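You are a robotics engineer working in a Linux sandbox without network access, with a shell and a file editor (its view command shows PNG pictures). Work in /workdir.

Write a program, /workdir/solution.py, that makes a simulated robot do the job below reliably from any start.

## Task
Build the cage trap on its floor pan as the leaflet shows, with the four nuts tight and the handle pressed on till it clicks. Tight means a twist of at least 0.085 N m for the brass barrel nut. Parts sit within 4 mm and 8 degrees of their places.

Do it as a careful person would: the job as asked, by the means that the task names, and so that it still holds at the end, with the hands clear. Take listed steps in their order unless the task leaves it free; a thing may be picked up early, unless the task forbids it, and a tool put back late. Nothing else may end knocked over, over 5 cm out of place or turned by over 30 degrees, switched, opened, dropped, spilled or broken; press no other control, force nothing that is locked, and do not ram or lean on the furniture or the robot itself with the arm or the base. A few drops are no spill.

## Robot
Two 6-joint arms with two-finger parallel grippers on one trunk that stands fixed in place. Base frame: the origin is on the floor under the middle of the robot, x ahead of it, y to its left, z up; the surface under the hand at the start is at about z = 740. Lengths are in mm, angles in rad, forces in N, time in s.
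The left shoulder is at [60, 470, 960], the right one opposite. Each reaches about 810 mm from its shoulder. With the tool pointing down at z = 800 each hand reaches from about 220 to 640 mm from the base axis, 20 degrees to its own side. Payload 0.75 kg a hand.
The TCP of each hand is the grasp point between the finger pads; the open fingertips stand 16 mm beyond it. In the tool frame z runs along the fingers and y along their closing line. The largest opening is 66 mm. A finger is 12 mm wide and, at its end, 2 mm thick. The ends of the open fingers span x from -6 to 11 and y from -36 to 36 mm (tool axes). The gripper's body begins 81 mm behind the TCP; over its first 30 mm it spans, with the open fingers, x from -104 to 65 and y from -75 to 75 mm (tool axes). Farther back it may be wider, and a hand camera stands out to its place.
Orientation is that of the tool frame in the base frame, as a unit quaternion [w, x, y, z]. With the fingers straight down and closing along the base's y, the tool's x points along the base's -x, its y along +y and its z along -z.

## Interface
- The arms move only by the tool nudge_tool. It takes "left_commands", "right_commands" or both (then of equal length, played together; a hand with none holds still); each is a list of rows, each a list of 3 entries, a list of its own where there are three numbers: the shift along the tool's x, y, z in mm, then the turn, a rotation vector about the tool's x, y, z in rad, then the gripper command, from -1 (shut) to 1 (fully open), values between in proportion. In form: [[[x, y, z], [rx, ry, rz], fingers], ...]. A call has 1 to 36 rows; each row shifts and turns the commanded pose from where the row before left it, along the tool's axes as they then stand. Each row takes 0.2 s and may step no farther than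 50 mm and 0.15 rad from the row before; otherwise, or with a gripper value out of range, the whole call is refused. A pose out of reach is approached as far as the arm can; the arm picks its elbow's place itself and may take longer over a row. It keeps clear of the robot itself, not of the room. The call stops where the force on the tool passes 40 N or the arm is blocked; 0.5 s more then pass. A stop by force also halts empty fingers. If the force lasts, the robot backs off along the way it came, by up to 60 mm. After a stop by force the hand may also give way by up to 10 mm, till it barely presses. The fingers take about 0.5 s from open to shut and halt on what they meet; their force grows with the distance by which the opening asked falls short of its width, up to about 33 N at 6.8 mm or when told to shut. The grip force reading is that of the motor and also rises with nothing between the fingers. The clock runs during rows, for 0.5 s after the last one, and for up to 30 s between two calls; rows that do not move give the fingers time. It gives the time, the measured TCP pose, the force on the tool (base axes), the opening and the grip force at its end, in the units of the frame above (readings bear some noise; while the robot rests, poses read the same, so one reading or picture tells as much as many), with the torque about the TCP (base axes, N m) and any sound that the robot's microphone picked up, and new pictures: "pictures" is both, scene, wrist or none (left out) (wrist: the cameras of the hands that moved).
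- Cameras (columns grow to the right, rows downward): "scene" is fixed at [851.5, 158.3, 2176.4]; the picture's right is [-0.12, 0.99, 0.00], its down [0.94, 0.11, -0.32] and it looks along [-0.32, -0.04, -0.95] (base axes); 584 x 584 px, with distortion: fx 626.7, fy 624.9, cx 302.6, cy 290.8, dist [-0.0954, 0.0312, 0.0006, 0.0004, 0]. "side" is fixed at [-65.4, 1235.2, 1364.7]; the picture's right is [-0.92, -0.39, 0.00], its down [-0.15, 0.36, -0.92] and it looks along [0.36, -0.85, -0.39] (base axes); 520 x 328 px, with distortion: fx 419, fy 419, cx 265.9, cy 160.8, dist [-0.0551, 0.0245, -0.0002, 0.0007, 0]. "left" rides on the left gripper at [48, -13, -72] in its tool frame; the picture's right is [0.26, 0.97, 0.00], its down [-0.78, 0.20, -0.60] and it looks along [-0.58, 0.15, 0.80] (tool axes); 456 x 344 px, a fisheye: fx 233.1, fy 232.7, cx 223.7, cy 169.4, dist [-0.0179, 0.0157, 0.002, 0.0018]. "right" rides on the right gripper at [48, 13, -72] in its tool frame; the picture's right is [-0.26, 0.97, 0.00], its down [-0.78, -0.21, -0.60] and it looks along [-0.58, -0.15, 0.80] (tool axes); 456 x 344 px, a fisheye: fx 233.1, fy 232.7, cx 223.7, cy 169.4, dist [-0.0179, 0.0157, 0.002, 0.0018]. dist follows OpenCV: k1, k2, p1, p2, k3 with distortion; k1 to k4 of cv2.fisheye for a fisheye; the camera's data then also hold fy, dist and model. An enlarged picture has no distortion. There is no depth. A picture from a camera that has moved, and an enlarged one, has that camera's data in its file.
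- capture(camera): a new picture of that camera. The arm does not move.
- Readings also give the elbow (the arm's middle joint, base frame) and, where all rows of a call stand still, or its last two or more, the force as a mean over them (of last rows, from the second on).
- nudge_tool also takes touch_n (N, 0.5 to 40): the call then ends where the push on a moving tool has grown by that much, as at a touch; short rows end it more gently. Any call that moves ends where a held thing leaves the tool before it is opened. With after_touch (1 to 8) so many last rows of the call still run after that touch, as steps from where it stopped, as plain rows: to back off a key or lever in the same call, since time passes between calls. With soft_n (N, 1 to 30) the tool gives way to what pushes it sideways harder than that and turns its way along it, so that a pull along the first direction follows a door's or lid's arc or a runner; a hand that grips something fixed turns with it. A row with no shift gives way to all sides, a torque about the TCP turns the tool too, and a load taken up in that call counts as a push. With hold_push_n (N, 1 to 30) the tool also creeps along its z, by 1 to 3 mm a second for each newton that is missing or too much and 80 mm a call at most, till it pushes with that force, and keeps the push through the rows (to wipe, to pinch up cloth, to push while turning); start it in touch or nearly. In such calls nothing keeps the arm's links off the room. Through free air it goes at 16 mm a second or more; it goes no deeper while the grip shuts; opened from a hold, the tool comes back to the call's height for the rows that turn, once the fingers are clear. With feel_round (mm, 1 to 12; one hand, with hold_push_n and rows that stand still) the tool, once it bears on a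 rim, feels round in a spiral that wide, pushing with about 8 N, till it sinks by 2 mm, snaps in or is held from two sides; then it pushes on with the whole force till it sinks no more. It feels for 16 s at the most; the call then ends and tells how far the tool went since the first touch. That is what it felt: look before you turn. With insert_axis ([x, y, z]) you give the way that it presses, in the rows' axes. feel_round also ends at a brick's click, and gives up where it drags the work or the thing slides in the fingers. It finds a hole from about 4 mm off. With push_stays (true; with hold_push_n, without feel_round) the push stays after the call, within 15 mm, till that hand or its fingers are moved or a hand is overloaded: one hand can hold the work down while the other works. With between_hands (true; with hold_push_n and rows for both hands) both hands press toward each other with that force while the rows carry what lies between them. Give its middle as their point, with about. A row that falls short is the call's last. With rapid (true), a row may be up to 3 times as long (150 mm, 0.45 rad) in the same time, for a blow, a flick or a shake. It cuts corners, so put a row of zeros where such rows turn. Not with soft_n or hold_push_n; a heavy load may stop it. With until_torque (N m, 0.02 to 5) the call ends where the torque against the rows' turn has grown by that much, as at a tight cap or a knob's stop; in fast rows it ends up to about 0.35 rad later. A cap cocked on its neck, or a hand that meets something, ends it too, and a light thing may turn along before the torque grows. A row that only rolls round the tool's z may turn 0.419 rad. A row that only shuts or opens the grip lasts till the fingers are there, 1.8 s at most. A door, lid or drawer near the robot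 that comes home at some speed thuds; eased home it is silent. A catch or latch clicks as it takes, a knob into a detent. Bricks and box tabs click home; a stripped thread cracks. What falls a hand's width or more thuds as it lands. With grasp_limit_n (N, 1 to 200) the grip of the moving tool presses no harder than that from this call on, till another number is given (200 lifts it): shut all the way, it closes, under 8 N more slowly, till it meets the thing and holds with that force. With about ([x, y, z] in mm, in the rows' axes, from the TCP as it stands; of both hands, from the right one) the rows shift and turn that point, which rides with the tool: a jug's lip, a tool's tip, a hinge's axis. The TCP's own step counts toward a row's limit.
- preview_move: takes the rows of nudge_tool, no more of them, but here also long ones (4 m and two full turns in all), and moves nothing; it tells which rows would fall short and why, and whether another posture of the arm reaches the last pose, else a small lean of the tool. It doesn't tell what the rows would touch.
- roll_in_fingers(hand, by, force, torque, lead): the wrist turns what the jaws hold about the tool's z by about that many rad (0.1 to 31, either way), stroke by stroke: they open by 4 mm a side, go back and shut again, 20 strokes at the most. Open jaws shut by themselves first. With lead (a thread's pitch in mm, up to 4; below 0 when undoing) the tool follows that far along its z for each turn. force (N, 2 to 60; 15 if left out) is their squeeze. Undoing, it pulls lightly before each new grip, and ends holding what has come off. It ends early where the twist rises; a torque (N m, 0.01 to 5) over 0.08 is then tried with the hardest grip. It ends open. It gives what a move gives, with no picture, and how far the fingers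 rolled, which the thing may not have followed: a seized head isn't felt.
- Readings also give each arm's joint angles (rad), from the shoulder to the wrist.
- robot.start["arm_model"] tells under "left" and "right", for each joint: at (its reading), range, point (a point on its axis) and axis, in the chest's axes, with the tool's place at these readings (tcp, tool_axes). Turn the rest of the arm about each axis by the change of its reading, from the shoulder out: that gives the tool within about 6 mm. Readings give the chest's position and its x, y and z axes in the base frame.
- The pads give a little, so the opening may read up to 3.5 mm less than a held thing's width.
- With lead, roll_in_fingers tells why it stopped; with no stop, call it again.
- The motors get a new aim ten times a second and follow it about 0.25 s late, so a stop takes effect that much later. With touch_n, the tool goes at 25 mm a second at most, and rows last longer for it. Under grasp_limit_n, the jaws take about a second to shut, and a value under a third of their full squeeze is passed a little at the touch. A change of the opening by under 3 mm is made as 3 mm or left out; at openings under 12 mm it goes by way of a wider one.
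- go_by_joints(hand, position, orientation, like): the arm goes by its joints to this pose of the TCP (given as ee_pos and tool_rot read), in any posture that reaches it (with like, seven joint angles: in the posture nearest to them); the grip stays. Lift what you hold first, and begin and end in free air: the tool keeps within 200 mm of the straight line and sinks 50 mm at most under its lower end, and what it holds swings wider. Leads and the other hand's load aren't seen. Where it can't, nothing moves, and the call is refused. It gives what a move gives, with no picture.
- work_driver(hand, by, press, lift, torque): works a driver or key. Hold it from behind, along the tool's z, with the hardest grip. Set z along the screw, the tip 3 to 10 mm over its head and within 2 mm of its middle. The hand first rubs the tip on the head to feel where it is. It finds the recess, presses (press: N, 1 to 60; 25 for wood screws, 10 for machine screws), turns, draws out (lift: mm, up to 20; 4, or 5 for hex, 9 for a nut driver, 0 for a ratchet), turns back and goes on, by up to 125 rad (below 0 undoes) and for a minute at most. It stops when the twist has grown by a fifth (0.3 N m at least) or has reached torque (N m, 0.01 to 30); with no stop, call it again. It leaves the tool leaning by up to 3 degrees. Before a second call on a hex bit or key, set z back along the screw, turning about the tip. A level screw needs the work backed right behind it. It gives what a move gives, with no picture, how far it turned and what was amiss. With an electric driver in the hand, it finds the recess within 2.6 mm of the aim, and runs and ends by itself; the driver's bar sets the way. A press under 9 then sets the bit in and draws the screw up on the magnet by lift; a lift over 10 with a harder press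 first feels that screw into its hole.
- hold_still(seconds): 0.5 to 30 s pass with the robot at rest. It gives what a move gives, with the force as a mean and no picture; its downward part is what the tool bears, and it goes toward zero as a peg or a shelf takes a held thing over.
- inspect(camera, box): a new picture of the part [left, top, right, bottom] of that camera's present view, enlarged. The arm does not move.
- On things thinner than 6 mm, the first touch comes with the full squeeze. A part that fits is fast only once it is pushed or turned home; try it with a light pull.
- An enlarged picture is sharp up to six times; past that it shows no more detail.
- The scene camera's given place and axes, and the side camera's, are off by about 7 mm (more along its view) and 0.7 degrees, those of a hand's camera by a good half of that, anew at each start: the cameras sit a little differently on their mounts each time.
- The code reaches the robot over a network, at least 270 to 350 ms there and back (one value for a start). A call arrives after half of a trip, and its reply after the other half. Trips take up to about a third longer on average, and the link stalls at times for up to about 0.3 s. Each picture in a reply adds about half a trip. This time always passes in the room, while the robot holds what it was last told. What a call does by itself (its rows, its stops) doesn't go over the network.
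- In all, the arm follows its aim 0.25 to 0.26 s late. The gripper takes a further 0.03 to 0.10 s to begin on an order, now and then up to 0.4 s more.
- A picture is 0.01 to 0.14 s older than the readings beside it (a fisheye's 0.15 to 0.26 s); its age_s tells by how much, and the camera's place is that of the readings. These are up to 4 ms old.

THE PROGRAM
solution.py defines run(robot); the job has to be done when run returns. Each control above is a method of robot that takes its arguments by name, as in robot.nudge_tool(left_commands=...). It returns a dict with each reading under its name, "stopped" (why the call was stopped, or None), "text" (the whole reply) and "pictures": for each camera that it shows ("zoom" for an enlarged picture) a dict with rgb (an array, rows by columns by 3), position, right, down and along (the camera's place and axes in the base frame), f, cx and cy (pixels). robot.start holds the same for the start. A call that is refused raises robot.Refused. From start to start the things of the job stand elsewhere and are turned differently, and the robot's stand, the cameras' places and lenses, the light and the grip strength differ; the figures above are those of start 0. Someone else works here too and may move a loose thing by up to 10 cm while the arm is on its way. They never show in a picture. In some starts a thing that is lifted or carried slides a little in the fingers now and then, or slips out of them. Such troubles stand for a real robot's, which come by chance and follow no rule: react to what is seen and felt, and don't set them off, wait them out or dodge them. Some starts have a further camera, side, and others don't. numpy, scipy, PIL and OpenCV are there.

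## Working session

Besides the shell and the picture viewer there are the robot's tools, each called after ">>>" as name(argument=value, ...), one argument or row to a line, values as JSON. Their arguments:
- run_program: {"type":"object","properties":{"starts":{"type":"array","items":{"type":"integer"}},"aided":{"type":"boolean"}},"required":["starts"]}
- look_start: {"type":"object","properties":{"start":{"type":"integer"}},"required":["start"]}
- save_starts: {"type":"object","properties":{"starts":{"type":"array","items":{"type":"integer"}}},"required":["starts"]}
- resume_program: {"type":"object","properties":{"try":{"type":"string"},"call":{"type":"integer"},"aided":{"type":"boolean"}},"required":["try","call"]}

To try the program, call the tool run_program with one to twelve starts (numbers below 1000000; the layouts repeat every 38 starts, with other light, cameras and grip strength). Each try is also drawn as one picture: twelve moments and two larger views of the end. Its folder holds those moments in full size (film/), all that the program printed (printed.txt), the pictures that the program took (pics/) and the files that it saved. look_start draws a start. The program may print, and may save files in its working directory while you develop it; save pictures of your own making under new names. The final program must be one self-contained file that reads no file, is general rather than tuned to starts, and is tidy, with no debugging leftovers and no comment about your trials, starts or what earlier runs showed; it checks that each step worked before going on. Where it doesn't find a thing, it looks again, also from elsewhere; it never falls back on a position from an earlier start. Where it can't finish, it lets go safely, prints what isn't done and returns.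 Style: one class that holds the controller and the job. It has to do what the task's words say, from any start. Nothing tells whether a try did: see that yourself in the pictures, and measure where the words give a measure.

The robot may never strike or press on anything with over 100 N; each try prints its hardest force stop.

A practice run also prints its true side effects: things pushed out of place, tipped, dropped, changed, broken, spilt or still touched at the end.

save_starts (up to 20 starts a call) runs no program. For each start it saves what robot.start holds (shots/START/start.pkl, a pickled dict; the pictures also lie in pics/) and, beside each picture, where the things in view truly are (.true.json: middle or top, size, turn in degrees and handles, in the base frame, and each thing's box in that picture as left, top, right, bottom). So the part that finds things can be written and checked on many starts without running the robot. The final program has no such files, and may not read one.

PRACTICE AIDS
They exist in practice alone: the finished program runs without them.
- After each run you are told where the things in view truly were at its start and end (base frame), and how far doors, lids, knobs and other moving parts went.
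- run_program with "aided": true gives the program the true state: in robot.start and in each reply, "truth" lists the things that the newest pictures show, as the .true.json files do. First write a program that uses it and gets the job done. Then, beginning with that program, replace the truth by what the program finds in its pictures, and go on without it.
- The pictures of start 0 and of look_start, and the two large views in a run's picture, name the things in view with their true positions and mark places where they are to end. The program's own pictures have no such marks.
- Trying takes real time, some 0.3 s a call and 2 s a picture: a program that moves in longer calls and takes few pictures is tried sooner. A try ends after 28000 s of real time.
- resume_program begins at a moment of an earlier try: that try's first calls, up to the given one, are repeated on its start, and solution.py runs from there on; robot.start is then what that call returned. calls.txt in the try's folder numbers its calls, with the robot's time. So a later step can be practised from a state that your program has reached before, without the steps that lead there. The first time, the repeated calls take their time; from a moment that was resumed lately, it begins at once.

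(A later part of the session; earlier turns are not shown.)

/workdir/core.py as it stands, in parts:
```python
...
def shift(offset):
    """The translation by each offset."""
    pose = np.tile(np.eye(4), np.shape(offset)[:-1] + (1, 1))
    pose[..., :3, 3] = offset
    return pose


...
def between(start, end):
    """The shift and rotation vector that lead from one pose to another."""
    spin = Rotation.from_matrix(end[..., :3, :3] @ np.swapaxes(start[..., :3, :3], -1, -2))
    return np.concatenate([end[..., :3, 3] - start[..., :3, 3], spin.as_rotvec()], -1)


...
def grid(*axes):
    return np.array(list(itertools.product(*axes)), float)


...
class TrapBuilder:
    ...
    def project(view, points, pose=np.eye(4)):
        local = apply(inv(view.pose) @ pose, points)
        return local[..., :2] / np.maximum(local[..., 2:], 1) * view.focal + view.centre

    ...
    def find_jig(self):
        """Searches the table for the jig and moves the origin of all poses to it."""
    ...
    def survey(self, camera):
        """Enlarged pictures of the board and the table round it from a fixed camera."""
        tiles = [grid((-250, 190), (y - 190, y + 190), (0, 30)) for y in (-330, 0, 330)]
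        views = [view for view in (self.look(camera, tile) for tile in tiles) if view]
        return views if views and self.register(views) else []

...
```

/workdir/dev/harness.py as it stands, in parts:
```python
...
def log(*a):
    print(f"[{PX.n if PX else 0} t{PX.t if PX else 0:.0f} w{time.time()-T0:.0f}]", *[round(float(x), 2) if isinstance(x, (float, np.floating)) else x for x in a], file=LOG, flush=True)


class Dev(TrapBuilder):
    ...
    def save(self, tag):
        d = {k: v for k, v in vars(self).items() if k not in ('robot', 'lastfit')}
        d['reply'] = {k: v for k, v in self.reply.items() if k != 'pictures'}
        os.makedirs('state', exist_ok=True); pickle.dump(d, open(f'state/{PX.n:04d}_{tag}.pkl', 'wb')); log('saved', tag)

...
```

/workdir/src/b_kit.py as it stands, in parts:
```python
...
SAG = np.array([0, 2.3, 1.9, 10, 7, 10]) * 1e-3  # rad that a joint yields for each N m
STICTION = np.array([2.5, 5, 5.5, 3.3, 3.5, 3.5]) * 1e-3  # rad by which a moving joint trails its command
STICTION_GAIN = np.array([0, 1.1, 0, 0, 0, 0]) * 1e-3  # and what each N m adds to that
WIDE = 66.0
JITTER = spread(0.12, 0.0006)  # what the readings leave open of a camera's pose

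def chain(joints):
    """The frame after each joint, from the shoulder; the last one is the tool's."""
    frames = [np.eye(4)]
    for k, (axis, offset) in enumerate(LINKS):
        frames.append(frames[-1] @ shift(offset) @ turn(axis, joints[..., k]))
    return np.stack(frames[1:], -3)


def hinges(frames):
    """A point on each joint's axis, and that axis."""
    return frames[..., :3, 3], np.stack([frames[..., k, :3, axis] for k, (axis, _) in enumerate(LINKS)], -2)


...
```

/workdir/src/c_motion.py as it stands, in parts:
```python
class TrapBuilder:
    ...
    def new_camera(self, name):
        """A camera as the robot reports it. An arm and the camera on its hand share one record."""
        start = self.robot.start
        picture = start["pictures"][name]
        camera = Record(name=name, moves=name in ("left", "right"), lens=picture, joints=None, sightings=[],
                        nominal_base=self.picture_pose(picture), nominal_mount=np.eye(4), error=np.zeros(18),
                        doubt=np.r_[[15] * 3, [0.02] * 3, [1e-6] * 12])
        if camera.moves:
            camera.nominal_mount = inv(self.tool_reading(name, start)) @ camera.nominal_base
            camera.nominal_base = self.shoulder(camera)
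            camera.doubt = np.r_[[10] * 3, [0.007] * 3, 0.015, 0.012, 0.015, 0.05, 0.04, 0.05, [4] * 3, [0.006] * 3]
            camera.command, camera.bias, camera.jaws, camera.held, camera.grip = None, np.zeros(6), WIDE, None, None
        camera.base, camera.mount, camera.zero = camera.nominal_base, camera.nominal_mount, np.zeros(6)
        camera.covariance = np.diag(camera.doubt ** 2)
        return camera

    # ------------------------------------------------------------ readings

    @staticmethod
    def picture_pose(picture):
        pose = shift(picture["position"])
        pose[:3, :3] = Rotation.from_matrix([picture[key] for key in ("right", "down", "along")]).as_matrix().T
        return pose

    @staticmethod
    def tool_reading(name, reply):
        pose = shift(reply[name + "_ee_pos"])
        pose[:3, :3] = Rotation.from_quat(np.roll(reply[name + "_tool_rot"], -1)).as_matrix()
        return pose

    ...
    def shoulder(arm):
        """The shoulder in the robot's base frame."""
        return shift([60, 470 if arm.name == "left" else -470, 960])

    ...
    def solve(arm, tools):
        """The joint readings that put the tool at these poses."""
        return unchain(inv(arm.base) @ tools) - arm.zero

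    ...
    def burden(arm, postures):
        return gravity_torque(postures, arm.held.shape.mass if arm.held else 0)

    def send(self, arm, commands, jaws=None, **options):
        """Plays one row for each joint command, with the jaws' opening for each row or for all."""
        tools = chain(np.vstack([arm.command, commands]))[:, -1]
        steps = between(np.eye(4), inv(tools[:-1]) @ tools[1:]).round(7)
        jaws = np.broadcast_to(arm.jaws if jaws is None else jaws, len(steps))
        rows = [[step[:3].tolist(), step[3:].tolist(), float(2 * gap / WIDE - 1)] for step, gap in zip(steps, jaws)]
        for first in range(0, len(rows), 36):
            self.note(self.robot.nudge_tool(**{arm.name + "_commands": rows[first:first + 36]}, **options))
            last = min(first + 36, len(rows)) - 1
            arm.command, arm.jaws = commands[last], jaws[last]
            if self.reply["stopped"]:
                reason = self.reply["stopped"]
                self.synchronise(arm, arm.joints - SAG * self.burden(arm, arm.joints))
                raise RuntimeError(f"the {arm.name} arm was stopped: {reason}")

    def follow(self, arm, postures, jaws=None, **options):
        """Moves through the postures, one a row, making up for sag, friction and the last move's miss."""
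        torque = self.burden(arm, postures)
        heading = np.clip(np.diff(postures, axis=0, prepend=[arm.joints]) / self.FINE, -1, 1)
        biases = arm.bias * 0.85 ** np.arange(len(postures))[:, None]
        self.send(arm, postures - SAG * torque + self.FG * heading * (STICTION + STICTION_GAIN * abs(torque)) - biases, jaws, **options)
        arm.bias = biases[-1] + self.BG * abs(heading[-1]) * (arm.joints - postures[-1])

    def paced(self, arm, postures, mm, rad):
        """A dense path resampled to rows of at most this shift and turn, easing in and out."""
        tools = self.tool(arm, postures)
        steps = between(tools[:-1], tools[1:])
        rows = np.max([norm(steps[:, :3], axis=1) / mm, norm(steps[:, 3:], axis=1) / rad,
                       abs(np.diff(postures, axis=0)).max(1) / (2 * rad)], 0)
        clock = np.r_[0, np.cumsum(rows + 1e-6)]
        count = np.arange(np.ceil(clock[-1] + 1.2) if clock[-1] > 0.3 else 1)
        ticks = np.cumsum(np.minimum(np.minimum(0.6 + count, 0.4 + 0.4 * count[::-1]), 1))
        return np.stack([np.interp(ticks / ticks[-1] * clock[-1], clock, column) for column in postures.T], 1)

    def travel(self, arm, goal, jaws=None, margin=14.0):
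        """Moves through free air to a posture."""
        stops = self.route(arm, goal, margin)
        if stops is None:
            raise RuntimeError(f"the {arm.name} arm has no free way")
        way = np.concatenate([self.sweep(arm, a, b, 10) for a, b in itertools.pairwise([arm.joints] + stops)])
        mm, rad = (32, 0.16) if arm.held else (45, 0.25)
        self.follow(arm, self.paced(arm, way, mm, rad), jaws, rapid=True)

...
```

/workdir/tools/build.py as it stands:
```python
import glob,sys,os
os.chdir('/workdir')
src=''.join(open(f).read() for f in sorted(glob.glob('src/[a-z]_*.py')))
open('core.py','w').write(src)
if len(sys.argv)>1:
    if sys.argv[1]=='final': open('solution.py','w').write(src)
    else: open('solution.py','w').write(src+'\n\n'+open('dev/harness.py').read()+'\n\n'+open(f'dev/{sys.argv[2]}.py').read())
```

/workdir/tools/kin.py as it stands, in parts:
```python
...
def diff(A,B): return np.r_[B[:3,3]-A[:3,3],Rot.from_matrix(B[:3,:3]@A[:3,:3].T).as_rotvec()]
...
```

View /workdir/v/a.png

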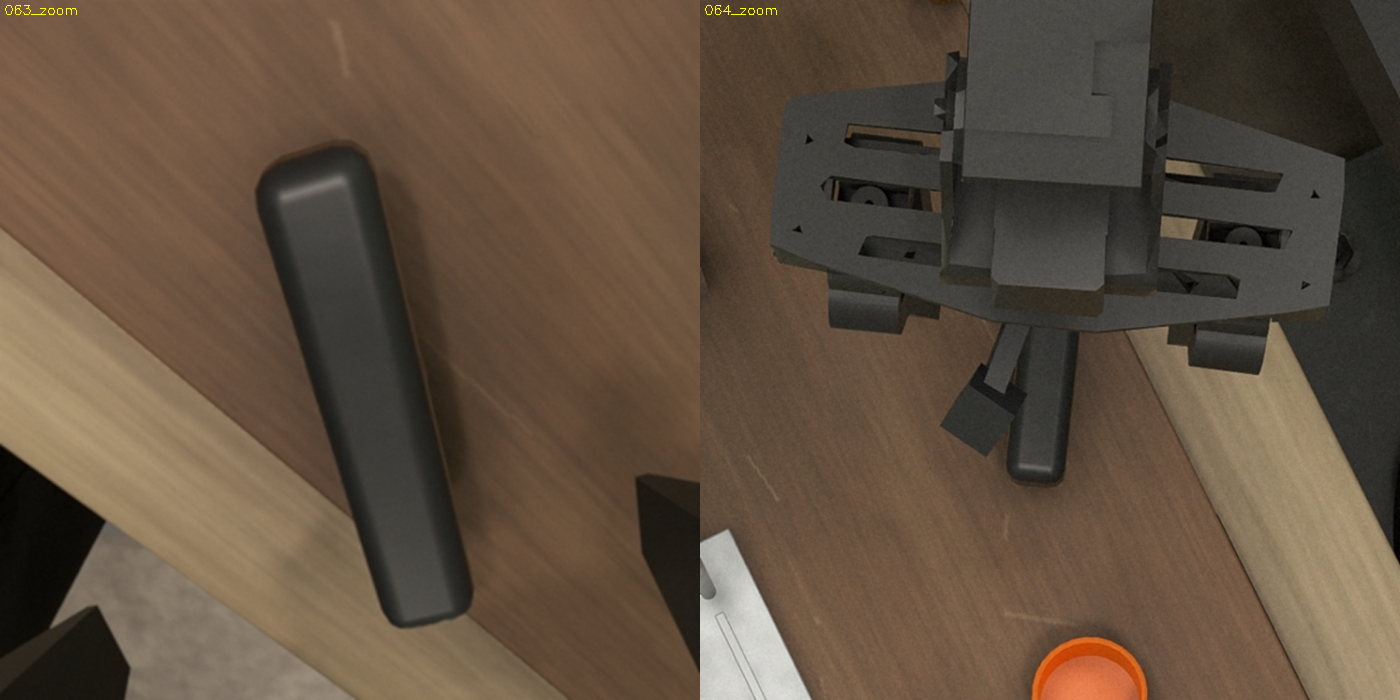

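```bash
cd /workdir && python3 - <<'E'
import re
p='src/c_motion.py'; s=open(p).read()
old=s[s.index("    def follow("):s.index("    def paced(")]
new='''    def follow(self, arm, postures, jaws=None, touching=False):
        """Moves through the postures, one a row, making up for sag, friction and the last free move's miss."""
        torque = self.burden(arm, postures)
        heading = np.clip(np.diff(postures, axis=0, prepend=[arm.joints]) / LEAST_STEP, -1, 1)
        biases = arm.bias * 0.85 ** np.arange(len(postures))[:, None]
        self.send(arm, postures - SAG * torque + heading * (STICTION + STICTION_GAIN * abs(torque)) - biases, jaws)
        arm.bias = biases[-1] + (not touching) * abs(heading[-1]) * np.clip(arm.joints - postures[-1], -0.008, 0.008)

'''
s=s.replace(old,new)
s=s.replace("self.follow(arm, self.paced(arm, way, mm, rad), jaws, rapid=True)","self.follow(arm, self.paced(arm, way, mm, rad), jaws)")
s=s.replace('''        for first in range(0, len(rows), 36):
''','''        if (norm(steps.reshape(-1, 2, 3), axis=2) > [49, 0.148]).any():
            options["rapid"] = True
        for first in range(0, len(rows), 36):
''')
old=s[s.index("    @staticmethod\n    def tool_reading("):s.index("    @staticmethod\n    def shoulder(")]
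new='''    def joint_reading(self, arm, reply):
        """An arm's joint angles, fused with its tool's pose since both are rounded."""
        tool = shift(reply[arm.name + "_ee_pos"])
        tool[:3, :3] = Rotation.from_quat(np.roll(reply[arm.name + "_tool_rot"], -1)).as_matrix()
        mirror = -1 if arm.name == "left" else 1
        joints = np.delete(reply[arm.name + "_joint angles"], 2) * [mirror, 1, 1, mirror, 1, mirror]
        frames = self.shoulder(arm) @ chain(joints)
        pivots, axes = hinges(frames)
        slopes = np.c_[np.cross(axes, pivots[-1] - pivots) / 100, axes]
        miss = between(frames[-1], tool) / [100, 100, 100, 1, 1, 1]
        return joints + np.linalg.solve(slopes @ slopes.T + np.eye(6), slopes @ miss)

    def note(self, reply):
        self.reply = reply
        for arm in self.arms:
            arm.joints, arm.opening = self.joint_reading(arm, reply), reply[arm.name + "_opening"]
            if arm.held:
                arm.held.pose = self.tool(arm) @ arm.grip

'''
s=s.replace(old,new)
s=s.replace('''            camera.nominal_mount = inv(self.tool_reading(name, start)) @ camera.nominal_base
            camera.nominal_base = self.shoulder(camera)
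''','''            tool = self.shoulder(camera) @ chain(self.joint_reading(camera, start))[-1]
            camera.nominal_mount, camera.nominal_base = inv(tool) @ camera.nominal_base, self.shoulder(camera)
''')
open(p,'w').write(s)
p='src/b_kit.py'; s=open(p).read()
s=s.replace("STICTION = np.array([2.5, 5, 5.5, 3.3, 3.5, 3.5])","STICTION = np.array([2.5, 5.5, 5.2, 1.8, 2.4, 2])")
s=s.replace("WIDE = 66.0\n","LEAST_STEP = np.array([3, 3, 5, 7, 7, 20]) * 1e-4  # rad; a joint that is to move less is not pushed fully\nWIDE = 66.0\n")
open(p,'w').write(s)
E
cat runs/010_start0/pics/064_zoom.json; echo; cat runs/010_start0/pics/063_zoom.json; echo
cat > dev/e3.py <<'E'
def run(robot):
    b = Dev(robot)
    b.find_jig(); V = []
    for c in b.fixed:
        for v in b.survey(c):
            v.maps = {}; v.image = v.image.astype(np.uint8); V.append(v)
    r = robot.inspect(camera='left', box=[100, 50, 300, 250]); log(list(r), {k: v for k, v in r['pictures']['zoom'].items() if k != 'rgb'})
    b.V = V; b.save('survey')
E
python3 tools/build.py dev e3
```

```text
{"position": [851.5, 158.3, 2176.4], "right": [-0.1214, 0.9926, 0.0], "down": [0.9391, 0.1148, -0.3238], "along": [-0.3214, -0.0393, -0.9461], "f": 3726.2, "cx": 920.7, "cy": 534.2, "age_s": 0.033}
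{"position": [229.1, -174.8, 912.9], "right": [0.3206, 0.9471, 0.0148], "down": [0.7735, -0.2708, 0.573], "along": [0.5467, -0.1723, -0.8195], "f": 1200.7, "cx": 196.9, "cy": 661.0, "age_s": 0.242}
```

>>> run_program(
  starts=[1,2,3,4,5,7,10,12,14,16,18,19],
)

```text
start 1: the program ran to its end; ended at 13 s after 10 calls; force stops 0; side effects: none; picture: runs/013_start1/film.png
truly, at the start (base frame, mm): yellow treadle middle [375.0, 232.0, 778.0], turned -90.0 degrees; orange bait cup middle [300.0, 121.0, 760.0], turned -56.0 degrees; grooved corner post middle [438.0, -93.0, 810.0], turned -90.0 degrees; grooved corner post middle [438.0, -155.0, 810.0], turned -90.0 degrees; grooved corner post middle [438.0, -217.0, 810.0], turned -90.0 degrees; grooved corner post middle [438.0, -279.0, 810.0], turned -90.0 degrees; long green side panel middle [605.0, 410.0, 808.0], turned -90.0 degrees; long green side panel middle [540.0, 410.0, 808.0], turned -90.0 degrees; green end panel middle [415.0, 495.0, 808.0], turned 0.0 degrees; low grey bait guard middle [415.0, 425.0, 789.0], turned 0.0 degrees; red drop shutter middle [415.0, 352.0, 825.0], turned 0.0 degrees; trap roof middle [565.0, -190.0, 786.0], turned -90.0 degrees; blue trigger lever middle [638.0, 128.0, 766.0], turned -26.0 degrees; brass barrel nut middle [313.0, -39.0, 748.0], turned 142.0 degrees; brass barrel nut middle [371.0, -194.0, 766.0], turned 165.0 degrees; brass barrel nut middle [475.0, -158.0, 766.0], turned 40.0 degrees
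truly, at the end (base frame, mm): yellow treadle middle [375.0, 232.0, 778.0], turned -90.0 degrees; orange bait cup middle [300.0, 121.0, 760.0], turned -56.0 degrees; grooved corner post middle [438.0, -93.0, 810.0], turned -90.0 degrees; grooved corner post middle [438.0, -155.0, 810.0], turned -90.0 degrees; grooved corner post middle [438.0, -217.0, 810.0], turned -90.0 degrees; grooved corner post middle [438.0, -279.0, 810.0], turned -90.0 degrees; long green side panel middle [605.0, 410.0, 808.0], turned -90.0 degrees; long green side panel middle [540.0, 410.0, 808.0], turned -90.0 degrees; green end panel middle [415.0, 495.0, 808.0], turned 0.0 degrees; low grey bait guard middle [415.0, 425.0, 789.0], turned 0.0 degrees; red drop shutter middle [415.0, 352.0, 825.0], turned 0.0 degrees; trap roof middle [565.0, -190.0, 786.0], turned -90.0 degrees; blue trigger lever middle [638.0, 128.0, 766.0], turned -26.0 degrees; brass barrel nut middle [313.0, -39.0, 748.0], turned 142.0 degrees; brass barrel nut middle [371.0, -194.0, 766.0], turned 165.0 degrees; brass barrel nut middle [475.0, -158.0, 766.0], turned 40.0 degrees

start 2: the program ran to its end; ended at 12 s after 10 calls; force stops 0; side effects: none; picture: runs/013_start2/film.png
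truly, at the start (base frame, mm): yellow treadle middle [425.0, 32.0, 778.0], turned -90.0 degrees; orange bait cup middle [444.0, -166.0, 771.0], turned 119.0 degrees; grooved corner post middle [488.0, -293.0, 810.0], turned -90.0 degrees; grooved corner post middle [488.0, -355.0, 810.0], turned -90.0 degrees; grooved corner post middle [488.0, -417.0, 810.0], turned -90.0 degrees; grooved corner post middle [488.0, -479.0, 810.0], turned -90.0 degrees; long green side panel middle [655.0, 210.0, 808.0], turned -90.0 degrees; long green side panel middle [590.0, 210.0, 808.0], turned -90.0 degrees; green end panel middle [465.0, 295.0, 808.0], turned 0.0 degrees; low grey bait guard middle [465.0, 225.0, 789.0], turned 0.0 degrees; red drop shutter middle [465.0, 152.0, 825.0], turned 0.0 degrees; trap roof middle [615.0, -390.0, 786.0], turned -90.0 degrees; blue trigger lever middle [387.0, -305.0, 766.0], turned -157.0 degrees; brass barrel nut middle [377.0, -216.0, 766.0], turned -17.0 degrees; brass barrel nut middle [444.0, -396.0, 766.0], turned 103.0 degrees; brass barrel nut middle [408.0, -501.0, 766.0], turned 108.0 degrees
truly, at the end (base frame, mm): yellow treadle middle [425.0, 32.0, 778.0], turned -90.0 degrees; orange bait cup middle [444.0, -166.0, 771.0], turned 119.0 degrees; grooved corner post middle [488.0, -293.0, 810.0], turned -90.0 degrees; grooved corner post middle [488.0, -355.0, 810.0], turned -90.0 degrees; grooved corner post middle [488.0, -417.0, 810.0], turned -90.0 degrees; grooved corner post middle [488.0, -479.0, 810.0], turned -90.0 degrees; long green side panel middle [655.0, 210.0, 808.0], turned -90.0 degrees; long green side panel middle [590.0, 210.0, 808.0], turned -90.0 degrees; green end panel middle [465.0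, 295.0, 808.0], turned 0.0 degrees; low grey bait guard middle [465.0, 225.0, 789.0], turned 0.0 degrees; red drop shutter middle [465.0, 152.0, 825.0], turned 0.0 degrees; trap roof middle [615.0, -390.0, 786.0], turned -90.0 degrees; blue trigger lever middle [387.0, -305.0, 766.0], turned -157.0 degrees; brass barrel nut middle [377.0, -216.0, 766.0], turned -17.0 degrees; brass barrel nut middle [444.0, -396.0, 766.0], turned 103.0 degrees; brass barrel nut middle [408.0, -501.0, 766.0], turned 108.0 degrees

start 3: the program ran to its end; ended at 13 s after 10 calls; force stops 0; side effects: none; picture: runs/013_start3/film.png
truly, at the start (base frame, mm): yellow treadle middle [375.0, 32.0, 778.0], turned -90.0 degrees; orange bait cup middle [330.0, -216.0, 771.0], turned -39.0 degrees; grooved corner post middle [438.0, -293.0, 810.0], turned -90.0 degrees; grooved corner post middle [438.0, -355.0, 810.0], turned -90.0 degrees; grooved corner post middle [438.0, -417.0, 810.0], turned -90.0 degrees; grooved corner post middle [438.0, -479.0, 810.0], turned -90.0 degrees; long green side panel middle [605.0, 210.0, 808.0], turned -90.0 degrees; long green side panel middle [540.0, 210.0, 808.0], turned -90.0 degrees; green end panel middle [415.0, 295.0, 808.0], turned 0.0 degrees; low grey bait guard middle [415.0, 225.0, 789.0], turned 0.0 degrees; red drop shutter middle [415.0, 152.0, 825.0], turned 0.0 degrees; trap roof middle [565.0, -390.0, 786.0], turned -90.0 degrees; blue trigger lever middle [311.0, -379.0, 766.0], turned -142.0 degrees; brass barrel nut middle [330.0, -96.0, 766.0], turned -117.0 degrees; brass barrel nut middle [475.0, -474.0, 766.0], turned -176.0 degrees; brass barrel nut middle [369.0, -398.0, 766.0], turned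 134.0 degrees
truly, at the end (base frame, mm): yellow treadle middle [375.0, 32.0, 778.0], turned -90.0 degrees; orange bait cup middle [330.0, -216.0, 771.0], turned -39.0 degrees; grooved corner post middle [438.0, -293.0, 810.0], turned -90.0 degrees; grooved corner post middle [438.0, -355.0, 810.0], turned -90.0 degrees; grooved corner post middle [438.0, -417.0, 810.0], turned -90.0 degrees; grooved corner post middle [438.0, -479.0, 810.0], turned -90.0 degrees; long green side panel middle [605.0, 210.0, 808.0], turned -90.0 degrees; long green side panel middle [540.0, 210.0, 808.0], turned -90.0 degrees; green end panel middle [415.0, 295.0, 808.0], turned 0.0 degrees; low grey bait guard middle [415.0, 225.0, 789.0], turned 0.0 degrees; red drop shutter middle [415.0, 152.0, 825.0], turned 0.0 degrees; trap roof middle [565.0, -390.0, 786.0], turned -90.0 degrees; blue trigger lever middle [311.0, -379.0, 766.0], turned -142.0 degrees; brass barrel nut middle [330.0, -96.0, 766.0], turned -117.0 degrees; brass barrel nut middle [475.0, -474.0, 766.0], turned -176.0 degrees; brass barrel nut middle [369.0, -398.0, 766.0], turned 134.0 degrees

start 4: the program ran to its end; ended at 13 s after 10 calls; force stops 0; side effects: none; picture: runs/013_start4/film.png
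truly, at the start (base frame, mm): yellow treadle middle [325.0, 233.0, 778.0], turned -90.0 degrees; orange bait cup middle [291.0, 151.0, 771.0], turned 16.0 degrees; grooved corner post middle [388.0, -93.0, 810.0], turned -90.0 degrees; grooved corner post middle [388.0, -155.0, 810.0], turned -90.0 degrees; grooved corner post middle [388.0, -217.0, 810.0], turned -90.0 degrees; grooved corner post middle [388.0, -279.0, 810.0], turned -90.0 degrees; long green side panel middle [555.0, 410.0, 808.0], turned -90.0 degrees; long green side panel middle [490.0, 410.0, 808.0], turned -90.0 degrees; green end panel middle [365.0, 495.0, 808.0], turned 0.0 degrees; low grey bait guard middle [365.0, 425.0, 789.0], turned 0.0 degrees; red drop shutter middle [365.0, 352.0, 825.0], turned 0.0 degrees; trap roof middle [515.0, -190.0, 786.0], turned -90.0 degrees; blue trigger lever middle [251.0, -33.0, 745.0], turned 88.0 degrees; brass barrel nut middle [263.0, 44.0, 748.0], turned -144.0 degrees; brass barrel nut middle [320.0, -176.0, 766.0], turned 159.0 degrees; brass barrel nut middle [400.0, -317.0, 766.0], turned 7.0 degrees
truly, at the end (base frame, mm): yellow treadle middle [325.0, 233.0, 778.0], turned -90.0 degrees; orange bait cup middle [291.0, 151.0, 771.0], turned 16.0 degrees; grooved corner post middle [388.0, -93.0, 810.0], turned -90.0 degrees; grooved corner post middle [388.0, -155.0, 810.0], turned -90.0 degrees; grooved corner post middle [388.0, -217.0, 810.0], turned -90.0 degrees; grooved corner post middle [388.0, -279.0, 810.0], turned -90.0 degrees; long green side panel middle [555.0, 410.0, 808.0], turned -90.0 degrees; long green side panel middle [490.0, 410.0, 808.0], turned -90.0 degrees; green end panel middle [365.0, 495.0, 808.0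], turned 0.0 degrees; low grey bait guard middle [365.0, 425.0, 789.0], turned 0.0 degrees; red drop shutter middle [365.0, 352.0, 825.0], turned 0.0 degrees; trap roof middle [515.0, -190.0, 786.0], turned -90.0 degrees; blue trigger lever middle [251.0, -33.0, 745.0], turned 88.0 degrees; brass barrel nut middle [263.0, 44.0, 748.0], turned -144.0 degrees; brass barrel nut middle [320.0, -176.0, 766.0], turned 159.0 degrees; brass barrel nut middle [400.0, -317.0, 766.0], turned 7.0 degrees

start 5: the program ran to its end; ended at 12 s after 10 calls; force stops 0; side effects: none; picture: runs/013_start5/film.png
truly, at the start (base frame, mm): yellow treadle middle [425.0, 82.0, 778.0], turned -90.0 degrees; orange bait cup middle [671.0, -75.0, 771.0], turned -178.0 degrees; grooved corner post middle [488.0, -243.0, 810.0], turned -90.0 degrees; grooved corner post middle [488.0, -305.0, 810.0], turned -90.0 degrees; grooved corner post middle [488.0, -367.0, 810.0], turned -90.0 degrees; grooved corner post middle [488.0, -429.0, 810.0], turned -90.0 degrees; long green side panel middle [655.0, 260.0, 808.0], turned -90.0 degrees; long green side panel middle [590.0, 260.0, 808.0], turned -90.0 degrees; green end panel middle [465.0, 345.0, 808.0], turned 0.0 degrees; low grey bait guard middle [465.0, 275.0, 789.0], turned 0.0 degrees; red drop shutter middle [465.0, 202.0, 825.0], turned 0.0 degrees; trap roof middle [615.0, -340.0, 786.0], turned -90.0 degrees; blue trigger lever middle [401.0, -76.0, 766.0], turned -109.0 degrees; brass barrel nut middle [381.0, -235.0, 766.0], turned 89.0 degrees; brass barrel nut middle [396.0, -468.0, 766.0], turned 44.0 degrees; brass barrel nut middle [410.0, -323.0, 766.0], turned -118.0 degrees
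truly, at the end (base frame, mm): yellow treadle middle [425.0, 82.0, 778.0], turned -90.0 degrees; orange bait cup middle [671.0, -75.0, 771.0], turned -178.0 degrees; grooved corner post middle [488.0, -243.0, 810.0], turned -90.0 degrees; grooved corner post middle [488.0, -305.0, 810.0], turned -90.0 degrees; grooved corner post middle [488.0, -367.0, 810.0], turned -90.0 degrees; grooved corner post middle [488.0, -429.0, 810.0], turned -90.0 degrees; long green side panel middle [655.0, 260.0, 808.0], turned -90.0 degrees; long green side panel middle [590.0, 260.0, 808.0], turned -90.0 degrees; green end panel middle [465.0, 345.0, 808.0], turned 0.0 degrees; low grey bait guard middle [465.0, 275.0, 789.0], turned 0.0 degrees; red drop shutter middle [465.0, 202.0, 825.0], turned 0.0 degrees; trap roof middle [615.0, -340.0, 786.0], turned -90.0 degrees; blue trigger lever middle [401.0, -76.0, 766.0], turned -109.0 degrees; brass barrel nut middle [381.0, -235.0, 766.0], turned 89.0 degrees; brass barrel nut middle [396.0, -468.0, 766.0], turned 44.0 degrees; brass barrel nut middle [410.0, -323.0, 766.0], turned -118.0 degrees

start 7: the program ran to its end; ended at 12 s after 10 calls; force stops 0; side effects: none; picture: runs/013_start7/film.png
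truly, at the start (base frame, mm): yellow treadle middle [325.0, 132.0, 778.0], turned -90.0 degrees; orange bait cup middle [404.0, -150.0, 771.0], turned 176.0 degrees; grooved corner post middle [388.0, -193.0, 810.0], turned -90.0 degrees; grooved corner post middle [388.0, -255.0, 810.0], turned -90.0 degrees; grooved corner post middle [388.0, -317.0, 810.0], turned -90.0 degrees; grooved corner post middle [388.0, -379.0, 810.0], turned -90.0 degrees; long green side panel middle [555.0, 310.0, 808.0], turned -90.0 degrees; long green side panel middle [490.0, 310.0, 808.0], turned -90.0 degrees; green end panel middle [365.0, 395.0, 808.0], turned 0.0 degrees; low grey bait guard middle [365.0, 325.0, 789.0], turned 0.0 degrees; red drop shutter middle [365.0, 252.0, 825.0], turned 0.0 degrees; trap roof middle [515.0, -290.0, 786.0], turned -90.0 degrees; blue trigger lever middle [288.0, -39.0, 766.0], turned 66.0 degrees; brass barrel nut middle [397.0, -427.0, 766.0], turned -166.0 degrees; brass barrel nut middle [421.0, -329.0, 766.0], turned 170.0 degrees; brass barrel nut middle [349.0, -258.0, 766.0], turned 59.0 degrees
truly, at the end (base frame, mm): yellow treadle middle [325.0, 132.0, 778.0], turned -90.0 degrees; orange bait cup middle [404.0, -150.0, 771.0], turned 176.0 degrees; grooved corner post middle [388.0, -193.0, 810.0], turned -90.0 degrees; grooved corner post middle [388.0, -255.0, 810.0], turned -90.0 degrees; grooved corner post middle [388.0, -317.0, 810.0], turned -90.0 degrees; grooved corner post middle [388.0, -379.0, 810.0], turned -90.0 degrees; long green side panel middle [555.0, 310.0, 808.0], turned -90.0 degrees; long green side panel middle [490.0, 310.0, 808.0], turned -90.0 degrees; green end panel middle [365.0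, 395.0, 808.0], turned 0.0 degrees; low grey bait guard middle [365.0, 325.0, 789.0], turned 0.0 degrees; red drop shutter middle [365.0, 252.0, 825.0], turned 0.0 degrees; trap roof middle [515.0, -290.0, 786.0], turned -90.0 degrees; blue trigger lever middle [288.0, -39.0, 766.0], turned 66.0 degrees; brass barrel nut middle [397.0, -427.0, 766.0], turned -166.0 degrees; brass barrel nut middle [421.0, -329.0, 766.0], turned 170.0 degrees; brass barrel nut middle [349.0, -258.0, 766.0], turned 59.0 degrees

start 10: the program ran to its end; ended at 12 s after 10 calls; force stops 0; side effects: none; picture: runs/013_start10/film.png
truly, at the start (base frame, mm): yellow treadle middle [375.0, 82.0, 778.0], turned -90.0 degrees; orange bait cup middle [398.0, -22.0, 771.0], turned 59.0 degrees; grooved corner post middle [438.0, -243.0, 810.0], turned -90.0 degrees; grooved corner post middle [438.0, -305.0, 810.0], turned -90.0 degrees; grooved corner post middle [438.0, -367.0, 810.0], turned -90.0 degrees; grooved corner post middle [438.0, -429.0, 810.0], turned -90.0 degrees; long green side panel middle [605.0, 260.0, 808.0], turned -90.0 degrees; long green side panel middle [540.0, 260.0, 808.0], turned -90.0 degrees; green end panel middle [415.0, 345.0, 808.0], turned 0.0 degrees; low grey bait guard middle [415.0, 275.0, 789.0], turned 0.0 degrees; red drop shutter middle [415.0, 202.0, 825.0], turned 0.0 degrees; trap roof middle [565.0, -340.0, 786.0], turned -90.0 degrees; blue trigger lever middle [293.0, -91.0, 745.0], turned -87.0 degrees; brass barrel nut middle [371.0, -177.0, 766.0], turned 126.0 degrees; brass barrel nut middle [405.0, -367.0, 766.0], turned -72.0 degrees; brass barrel nut middle [473.0, -463.0, 766.0], turned 80.0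 degrees
truly, at the end (base frame, mm): yellow treadle middle [375.0, 82.0, 778.0], turned -90.0 degrees; orange bait cup middle [398.0, -22.0, 771.0], turned 59.0 degrees; grooved corner post middle [438.0, -243.0, 810.0], turned -90.0 degrees; grooved corner post middle [438.0, -305.0, 810.0], turned -90.0 degrees; grooved corner post middle [438.0, -367.0, 810.0], turned -90.0 degrees; grooved corner post middle [438.0, -429.0, 810.0], turned -90.0 degrees; long green side panel middle [605.0, 260.0, 808.0], turned -90.0 degrees; long green side panel middle [540.0, 260.0, 808.0], turned -90.0 degrees; green end panel middle [415.0, 345.0, 808.0], turned 0.0 degrees; low grey bait guard middle [415.0, 275.0, 789.0], turned 0.0 degrees; red drop shutter middle [415.0, 202.0, 825.0], turned 0.0 degrees; trap roof middle [565.0, -340.0, 786.0], turned -90.0 degrees; blue trigger lever middle [293.0, -91.0, 745.0], turned -87.0 degrees; brass barrel nut middle [371.0, -177.0, 766.0], turned 126.0 degrees; brass barrel nut middle [405.0, -367.0, 766.0], turned -72.0 degrees; brass barrel nut middle [473.0, -463.0, 766.0], turned 80.0 degrees

start 12: the program ran to its end; ended at 11 s after 10 calls; force stops 0; side effects: none; picture: runs/013_start12/film.png
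truly, at the start (base frame, mm): yellow treadle middle [475.0, 182.0, 778.0], turned -90.0 degrees; orange bait cup middle [424.0, 1.0, 771.0], turned 42.0 degrees; grooved corner post middle [538.0, -143.0, 810.0], turned -90.0 degrees; grooved corner post middle [538.0, -205.0, 810.0], turned -90.0 degrees; grooved corner post middle [538.0, -267.0, 810.0], turned -90.0 degrees; grooved corner post middle [538.0, -329.0, 810.0], turned -90.0 degrees; long green side panel middle [705.0, 360.0, 808.0], turned -90.0 degrees; long green side panel middle [640.0, 360.0, 808.0], turned -90.0 degrees; green end panel middle [515.0, 445.0, 808.0], turned 0.0 degrees; low grey bait guard middle [515.0, 375.0, 789.0], turned 0.0 degrees; red drop shutter middle [515.0, 302.0, 825.0], turned 0.0 degrees; trap roof middle [665.0, -240.0, 786.0], turned -90.0 degrees; blue trigger lever middle [486.0, -45.0, 766.0], turned -126.0 degrees; brass barrel nut middle [444.0, -365.0, 766.0], turned 127.0 degrees; brass barrel nut middle [572.0, -276.0, 766.0], turned 59.0 degrees; brass barrel nut middle [499.0, -232.0, 766.0], turned 107.0 degrees
truly, at the end (base frame, mm): yellow treadle middle [475.0, 182.0, 778.0], turned -90.0 degrees; orange bait cup middle [424.0, 1.0, 771.0], turned 42.0 degrees; grooved corner post middle [538.0, -143.0, 810.0], turned -90.0 degrees; grooved corner post middle [538.0, -205.0, 810.0], turned -90.0 degrees; grooved corner post middle [538.0, -267.0, 810.0], turned -90.0 degrees; grooved corner post middle [538.0, -329.0, 810.0], turned -90.0 degrees; long green side panel middle [705.0, 360.0, 808.0], turned -90.0 degrees; long green side panel middle [640.0, 360.0, 808.0], turned -90.0 degrees; green end panel middle [515.0, 445.0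, 808.0], turned 0.0 degrees; low grey bait guard middle [515.0, 375.0, 789.0], turned 0.0 degrees; red drop shutter middle [515.0, 302.0, 825.0], turned 0.0 degrees; trap roof middle [665.0, -240.0, 786.0], turned -90.0 degrees; blue trigger lever middle [486.0, -45.0, 766.0], turned -126.0 degrees; brass barrel nut middle [444.0, -365.0, 766.0], turned 127.0 degrees; brass barrel nut middle [572.0, -276.0, 766.0], turned 59.0 degrees; brass barrel nut middle [499.0, -232.0, 766.0], turned 107.0 degrees

start 14: the program ran to its end; ended at 12 s after 10 calls; force stops 0; side effects: none; picture: runs/013_start14/film.png
truly, at the start (base frame, mm): yellow treadle middle [375.0, 132.0, 778.0], turned -90.0 degrees; orange bait cup middle [357.0, -171.0, 771.0], turned 93.0 degrees; grooved corner post middle [438.0, -193.0, 810.0], turned -90.0 degrees; grooved corner post middle [438.0, -255.0, 810.0], turned -90.0 degrees; grooved corner post middle [438.0, -317.0, 810.0], turned -90.0 degrees; grooved corner post middle [438.0, -379.0, 810.0], turned -90.0 degrees; long green side panel middle [605.0, 310.0, 808.0], turned -90.0 degrees; long green side panel middle [540.0, 310.0, 808.0], turned -90.0 degrees; green end panel middle [415.0, 395.0, 808.0], turned 0.0 degrees; low grey bait guard middle [415.0, 325.0, 789.0], turned 0.0 degrees; red drop shutter middle [415.0, 252.0, 825.0], turned 0.0 degrees; trap roof middle [565.0, -290.0, 786.0], turned -90.0 degrees; blue trigger lever middle [627.0, 106.0, 766.0], turned 131.0 degrees; brass barrel nut middle [553.0, -142.0, 766.0], turned -62.0 degrees; brass barrel nut middle [396.0, -325.0, 766.0], turned 105.0 degrees; brass barrel nut middle [354.0, -395.0, 766.0], turned -168.0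 degrees
truly, at the end (base frame, mm): yellow treadle middle [375.0, 132.0, 778.0], turned -90.0 degrees; orange bait cup middle [357.0, -171.0, 771.0], turned 93.0 degrees; grooved corner post middle [438.0, -193.0, 810.0], turned -90.0 degrees; grooved corner post middle [438.0, -255.0, 810.0], turned -90.0 degrees; grooved corner post middle [438.0, -317.0, 810.0], turned -90.0 degrees; grooved corner post middle [438.0, -379.0, 810.0], turned -90.0 degrees; long green side panel middle [605.0, 310.0, 808.0], turned -90.0 degrees; long green side panel middle [540.0, 310.0, 808.0], turned -90.0 degrees; green end panel middle [415.0, 395.0, 808.0], turned 0.0 degrees; low grey bait guard middle [415.0, 325.0, 789.0], turned 0.0 degrees; red drop shutter middle [415.0, 252.0, 825.0], turned 0.0 degrees; trap roof middle [565.0, -290.0, 786.0], turned -90.0 degrees; blue trigger lever middle [627.0, 106.0, 766.0], turned 131.0 degrees; brass barrel nut middle [553.0, -142.0, 766.0], turned -62.0 degrees; brass barrel nut middle [396.0, -325.0, 766.0], turned 105.0 degrees; brass barrel nut middle [354.0, -395.0, 766.0], turned -168.0 degrees

start 16: the program ran to its end; ended at 12 s after 10 calls; force stops 0; side effects: none; picture: runs/013_start16/film.png
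truly, at the start (base frame, mm): yellow treadle middle [375.0, 133.0, 778.0], turned -90.0 degrees; orange bait cup middle [334.0, -90.0, 771.0], turned 96.0 degrees; grooved corner post middle [438.0, -193.0, 810.0], turned -90.0 degrees; grooved corner post middle [438.0, -255.0, 810.0], turned -90.0 degrees; grooved corner post middle [438.0, -317.0, 810.0], turned -90.0 degrees; grooved corner post middle [438.0, -379.0, 810.0], turned -90.0 degrees; long green side panel middle [605.0, 310.0, 808.0], turned -90.0 degrees; long green side panel middle [540.0, 310.0, 808.0], turned -90.0 degrees; green end panel middle [415.0, 395.0, 808.0], turned 0.0 degrees; low grey bait guard middle [415.0, 325.0, 789.0], turned 0.0 degrees; red drop shutter middle [415.0, 252.0, 825.0], turned 0.0 degrees; trap roof middle [565.0, -290.0, 786.0], turned -90.0 degrees; blue trigger lever middle [640.0, 175.0, 766.0], turned 11.0 degrees; brass barrel nut middle [474.0, -181.0, 766.0], turned -105.0 degrees; brass barrel nut middle [377.0, -347.0, 766.0], turned -13.0 degrees; brass barrel nut middle [480.0, -257.0, 766.0], turned -150.0 degrees
truly, at the end (base frame, mm): yellow treadle middle [375.0, 133.0, 778.0], turned -90.0 degrees; orange bait cup middle [334.0, -90.0, 771.0], turned 96.0 degrees; grooved corner post middle [438.0, -193.0, 810.0], turned -90.0 degrees; grooved corner post middle [438.0, -255.0, 810.0], turned -90.0 degrees; grooved corner post middle [438.0, -317.0, 810.0], turned -90.0 degrees; grooved corner post middle [438.0, -379.0, 810.0], turned -90.0 degrees; long green side panel middle [605.0, 310.0, 808.0], turned -90.0 degrees; long green side panel middle [540.0, 310.0, 808.0], turned -90.0 degrees; green end panel middle [415.0, 395.0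, 808.0], turned 0.0 degrees; low grey bait guard middle [415.0, 325.0, 789.0], turned 0.0 degrees; red drop shutter middle [415.0, 252.0, 825.0], turned 0.0 degrees; trap roof middle [565.0, -290.0, 786.0], turned -90.0 degrees; blue trigger lever middle [640.0, 175.0, 766.0], turned 11.0 degrees; brass barrel nut middle [474.0, -181.0, 766.0], turned -105.0 degrees; brass barrel nut middle [377.0, -347.0, 766.0], turned -13.0 degrees; brass barrel nut middle [480.0, -257.0, 766.0], turned -150.0 degrees

start 18: the program ran to its end; ended at 12 s after 10 calls; force stops 0; side effects: none; picture: runs/013_start18/film.png
truly, at the start (base frame, mm): yellow treadle middle [425.0, 182.0, 778.0], turned -90.0 degrees; orange bait cup middle [389.0, 380.0, 771.0], turned -169.0 degrees; grooved corner post middle [488.0, -143.0, 810.0], turned -90.0 degrees; grooved corner post middle [488.0, -205.0, 810.0], turned -90.0 degrees; grooved corner post middle [488.0, -267.0, 810.0], turned -90.0 degrees; grooved corner post middle [488.0, -329.0, 810.0], turned -90.0 degrees; long green side panel middle [655.0, 360.0, 808.0], turned -90.0 degrees; long green side panel middle [590.0, 360.0, 808.0], turned -90.0 degrees; green end panel middle [465.0, 445.0, 808.0], turned 0.0 degrees; low grey bait guard middle [465.0, 375.0, 789.0], turned 0.0 degrees; red drop shutter middle [465.0, 302.0, 825.0], turned 0.0 degrees; trap roof middle [615.0, -240.0, 786.0], turned -90.0 degrees; blue trigger lever middle [456.0, -41.0, 766.0], turned 69.0 degrees; brass barrel nut middle [529.0, -133.0, 766.0], turned 65.0 degrees; brass barrel nut middle [528.0, -340.0, 766.0], turned -136.0 degrees; brass barrel nut middle [420.0, -363.0, 766.0], turned -13.0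 degrees
truly, at the end (base frame, mm): yellow treadle middle [425.0, 182.0, 778.0], turned -90.0 degrees; orange bait cup middle [389.0, 380.0, 771.0], turned -169.0 degrees; grooved corner post middle [488.0, -143.0, 810.0], turned -90.0 degrees; grooved corner post middle [488.0, -205.0, 810.0], turned -90.0 degrees; grooved corner post middle [488.0, -267.0, 810.0], turned -90.0 degrees; grooved corner post middle [488.0, -329.0, 810.0], turned -90.0 degrees; long green side panel middle [655.0, 360.0, 808.0], turned -90.0 degrees; long green side panel middle [590.0, 360.0, 808.0], turned -90.0 degrees; green end panel middle [465.0, 445.0, 808.0], turned 0.0 degrees; low grey bait guard middle [465.0, 375.0, 789.0], turned 0.0 degrees; red drop shutter middle [465.0, 302.0, 825.0], turned 0.0 degrees; trap roof middle [615.0, -240.0, 786.0], turned -90.0 degrees; blue trigger lever middle [456.0, -41.0, 766.0], turned 69.0 degrees; brass barrel nut middle [529.0, -133.0, 766.0], turned 65.0 degrees; brass barrel nut middle [528.0, -340.0, 766.0], turned -136.0 degrees; brass barrel nut middle [420.0, -363.0, 766.0], turned -13.0 degrees

start 19: the program ran to its end; ended at 12 s after 10 calls; force stops 0; side effects: none; picture: runs/013_start19/film.png
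truly, at the start (base frame, mm): yellow treadle middle [375.0, 33.0, 778.0], turned -90.0 degrees; orange bait cup middle [374.0, -305.0, 771.0], turned 166.0 degrees; grooved corner post middle [438.0, -293.0, 810.0], turned -90.0 degrees; grooved corner post middle [438.0, -355.0, 810.0], turned -90.0 degrees; grooved corner post middle [438.0, -417.0, 810.0], turned -90.0 degrees; grooved corner post middle [438.0, -479.0, 810.0], turned -90.0 degrees; long green side panel middle [605.0, 210.0, 808.0], turned -90.0 degrees; long green side panel middle [540.0, 210.0, 808.0], turned -90.0 degrees; green end panel middle [415.0, 295.0, 808.0], turned 0.0 degrees; low grey bait guard middle [415.0, 225.0, 789.0], turned 0.0 degrees; red drop shutter middle [415.0, 152.0, 825.0], turned 0.0 degrees; trap roof middle [565.0, -390.0, 786.0], turned -90.0 degrees; blue trigger lever middle [307.0, -58.0, 748.0], turned 82.0 degrees; brass barrel nut middle [310.0, -413.0, 746.0], turned 104.0 degrees; brass barrel nut middle [395.0, -384.0, 766.0], turned -172.0 degrees; brass barrel nut middle [479.0, -351.0, 766.0], turned -61.0 degrees
truly, at the end (base frame, mm): yellow treadle middle [375.0, 33.0, 778.0], turned -90.0 degrees; orange bait cup middle [374.0, -305.0, 771.0], turned 166.0 degrees; grooved corner post middle [438.0, -293.0, 810.0], turned -90.0 degrees; grooved corner post middle [438.0, -355.0, 810.0], turned -90.0 degrees; grooved corner post middle [438.0, -417.0, 810.0], turned -90.0 degrees; grooved corner post middle [438.0, -479.0, 810.0], turned -90.0 degrees; long green side panel middle [605.0, 210.0, 808.0], turned -90.0 degrees; long green side panel middle [540.0, 210.0, 808.0], turned -90.0 degrees; green end panel middle [415.0,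 295.0, 808.0], turned 0.0 degrees; low grey bait guard middle [415.0, 225.0, 789.0], turned 0.0 degrees; red drop shutter middle [415.0, 152.0, 825.0], turned 0.0 degrees; trap roof middle [565.0, -390.0, 786.0], turned -90.0 degrees; blue trigger lever middle [307.0, -58.0, 748.0], turned 82.0 degrees; brass barrel nut middle [310.0, -413.0, 746.0], turned 104.0 degrees; brass barrel nut middle [395.0, -384.0, 766.0], turned -172.0 degrees; brass barrel nut middle [479.0, -351.0, 766.0], turned -61.0 degrees
```

```bash
cd /workdir
tail -1 runs/013_start1/log.txt | cut -c1-700; grep -h register runs/013_start*/log.txt | awk '{print $5,$6,$8,$9}' | tr '\n' ';'
cat > tools/off.py <<'E'
import sys,pickle,glob,json
sys.path.insert(0,'/workdir')
import core
from core import *
np.set_printoptions(precision=2,suppress=True,linewidth=200)
OFF={0:(0,0),1:(50,50),2:(100,-150),3:(50,-150),4:(0,50),5:(100,-100),6:(50,0),7:(0,-50),8:(0,-50),9:(50,-100),10:(50,-100),11:(50,0),12:(150,0),13:(100,-50),14:(50,-50),15:(0,0),16:(50,-50),17:(50,-50),18:(100,0),19:(50,-150)}
SURV=[1,2,3,4,5,7,10,12,14,16,18,19]
def truth(s):
    o=np.array([470+OFF[s][0],60+OFF[s][1],758.])
    return [dict(t,kit=np.array(t['centre'])-o) for t in json.load(open(f'/workdir/shots/{s}/pics/000_scene.true.json'))['things']]
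def load(path,cls=None):
    cls=cls or TrapBuilder
    b=cls.__new__(cls); vars(b).update(pickle.load(open(glob.glob(path)[0],'rb')))
    for v in getattr(b,'V',[]): v.image=v.image.astype(np.float32)
    return b
E
cat > /tmp/t.py <<'E'
sys_path=__import__('sys').path.insert(0,'/workdir/tools')
from off import *
rows=[]
for s in SURV:
    b=load(f'runs/013_start{s}/state/*survey.pkl'); 
    V=[v for v in b.V if v.camera.name=='scene']
    v=V[1]
    def col(v,P):
        px=b.project(v,P).round().astype(int); ok=((px>=0)&(px<v.size)).all(1)
        return np.median(v.image[px[ok,1],px[ok,0]],0) if ok.any() else None
    out=[('board',col(v,grid(np.arange(-190,-90,5),np.arange(-150,50,5),[0]))),('pan',col(v,grid(np.arange(-40,40,5),np.arange(-60,20,5),[3]))),('table',col(v,grid(np.arange(135,150,5),np.arange(-150,150,5),[-18])))]
    for t in truth(s):
        if any(k in t['name'] for k in('cup','nut','treadle')):
            for v in V:
                c=col(v,t['kit']+grid([-4,0,4],[-4,0,4],[4]))
                if c is not None: out.append((t['name'].split()[-1],c)); break
    print(s,' '.join(f"{n}:{','.join(str(int(x)) for x in c)}" for n,c in out[:7]))
    if s in (1,14,10,18): rows.append(np.hstack([cv2.resize(v.image,(560,560)) for v in V])[:,:,::-1])
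cv2.imwrite('v/a.png',np.vstack(rows[:3]))
E
OMP_NUM_THREADS=1 python3 /tmp/t.py
```

```text
[9 t6 w18] saved survey
scene True 0.7 3500;side True 0.62 1919;scene True 0.79 2957;side True 0.63 1603;scene True 0.76 3303;side True 0.67 1859;scene True 0.68 3379;side True 0.76 674;scene True 0.76 3034;side True 0.67 1925;scene True 0.76 3051;side True 0.66 2010;scene True 0.77 3158;side True 0.68 2141;scene True 0.78 3208;side True 0.65 2152;scene True 0.77 3311;side True 0.6 839;scene True 0.76 3269;side True 0.66 1754;scene True 0.77 3442;side True 0.69 533;scene True 0.77 3253;side True 0.64 1961;1 board:121,98,81 pan:187,199,206 table:172,160,135 treadle:234,202,67 cup:165,80,26 nut:140,120,54 nut:178,170,102
2 board:107,84,67 pan:207,212,214 table:162,146,120 treadle:225,190,88 cup:212,108,60 nut:152,126,60 nut:139,112,55
3 board:119,95,78 pan:205,213,215 table:175,158,131 treadle:250,214,110 cup:234,127,80 nut:255,251,160 nut:134,111,55
4 board:113,88,71 pan:231,231,235 table:164,145,118 treadle:229,188,93 cup:213,115,76 nut:238,204,117 nut:180,145,79
5 board:139,109,85 pan:229,232,227 table:188,165,131 treadle:254,239,124 cup:249,119,55 nut:195,159,70 nut:157,127,63
7 board:121,96,76 pan:200,206,205 table:176,156,125 treadle:250,211,105 cup:219,110,55 nut:113,101,50 nut:136,110,56
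10 board:114,92,75 pan:234,241,245 table:163,148,122 treadle:237,202,101 cup:229,131,90 nut:240,203,115 nut:183,151,80
12 board:128,100,81 pan:230,231,232 table:183,162,132 treadle:249,220,136 cup:241,143,105 nut:169,136,67 nut:189,157,84
14 board:143,102,76 pan:200,189,178 table:155,111,90 treadle:255,199,54 cup:127,35,2 nut:106,66,19 nut:106,73,26
16 board:125,97,79 pan:215,220,227 table:173,155,131 treadle:243,210,102 cup:219,105,53 nut:180,148,75 nut:154,127,61
18 board:117,93,74 pan:207,212,210 table:169,152,121 treadle:238,208,119 cup:236,151,115 nut:209,173,84 nut:131,107,49
19 board:111,87,67 pan:217,219,214 table:172,153,121 treadle:235,199,92 cup:194,87,36 nut:146,115,54 nut:149,120,53[ WARN:0@0.541] global loadsave.cpp:1063 imwrite_ Unsupported depth image for selected encoder is fallbacked to CV_8U.
```

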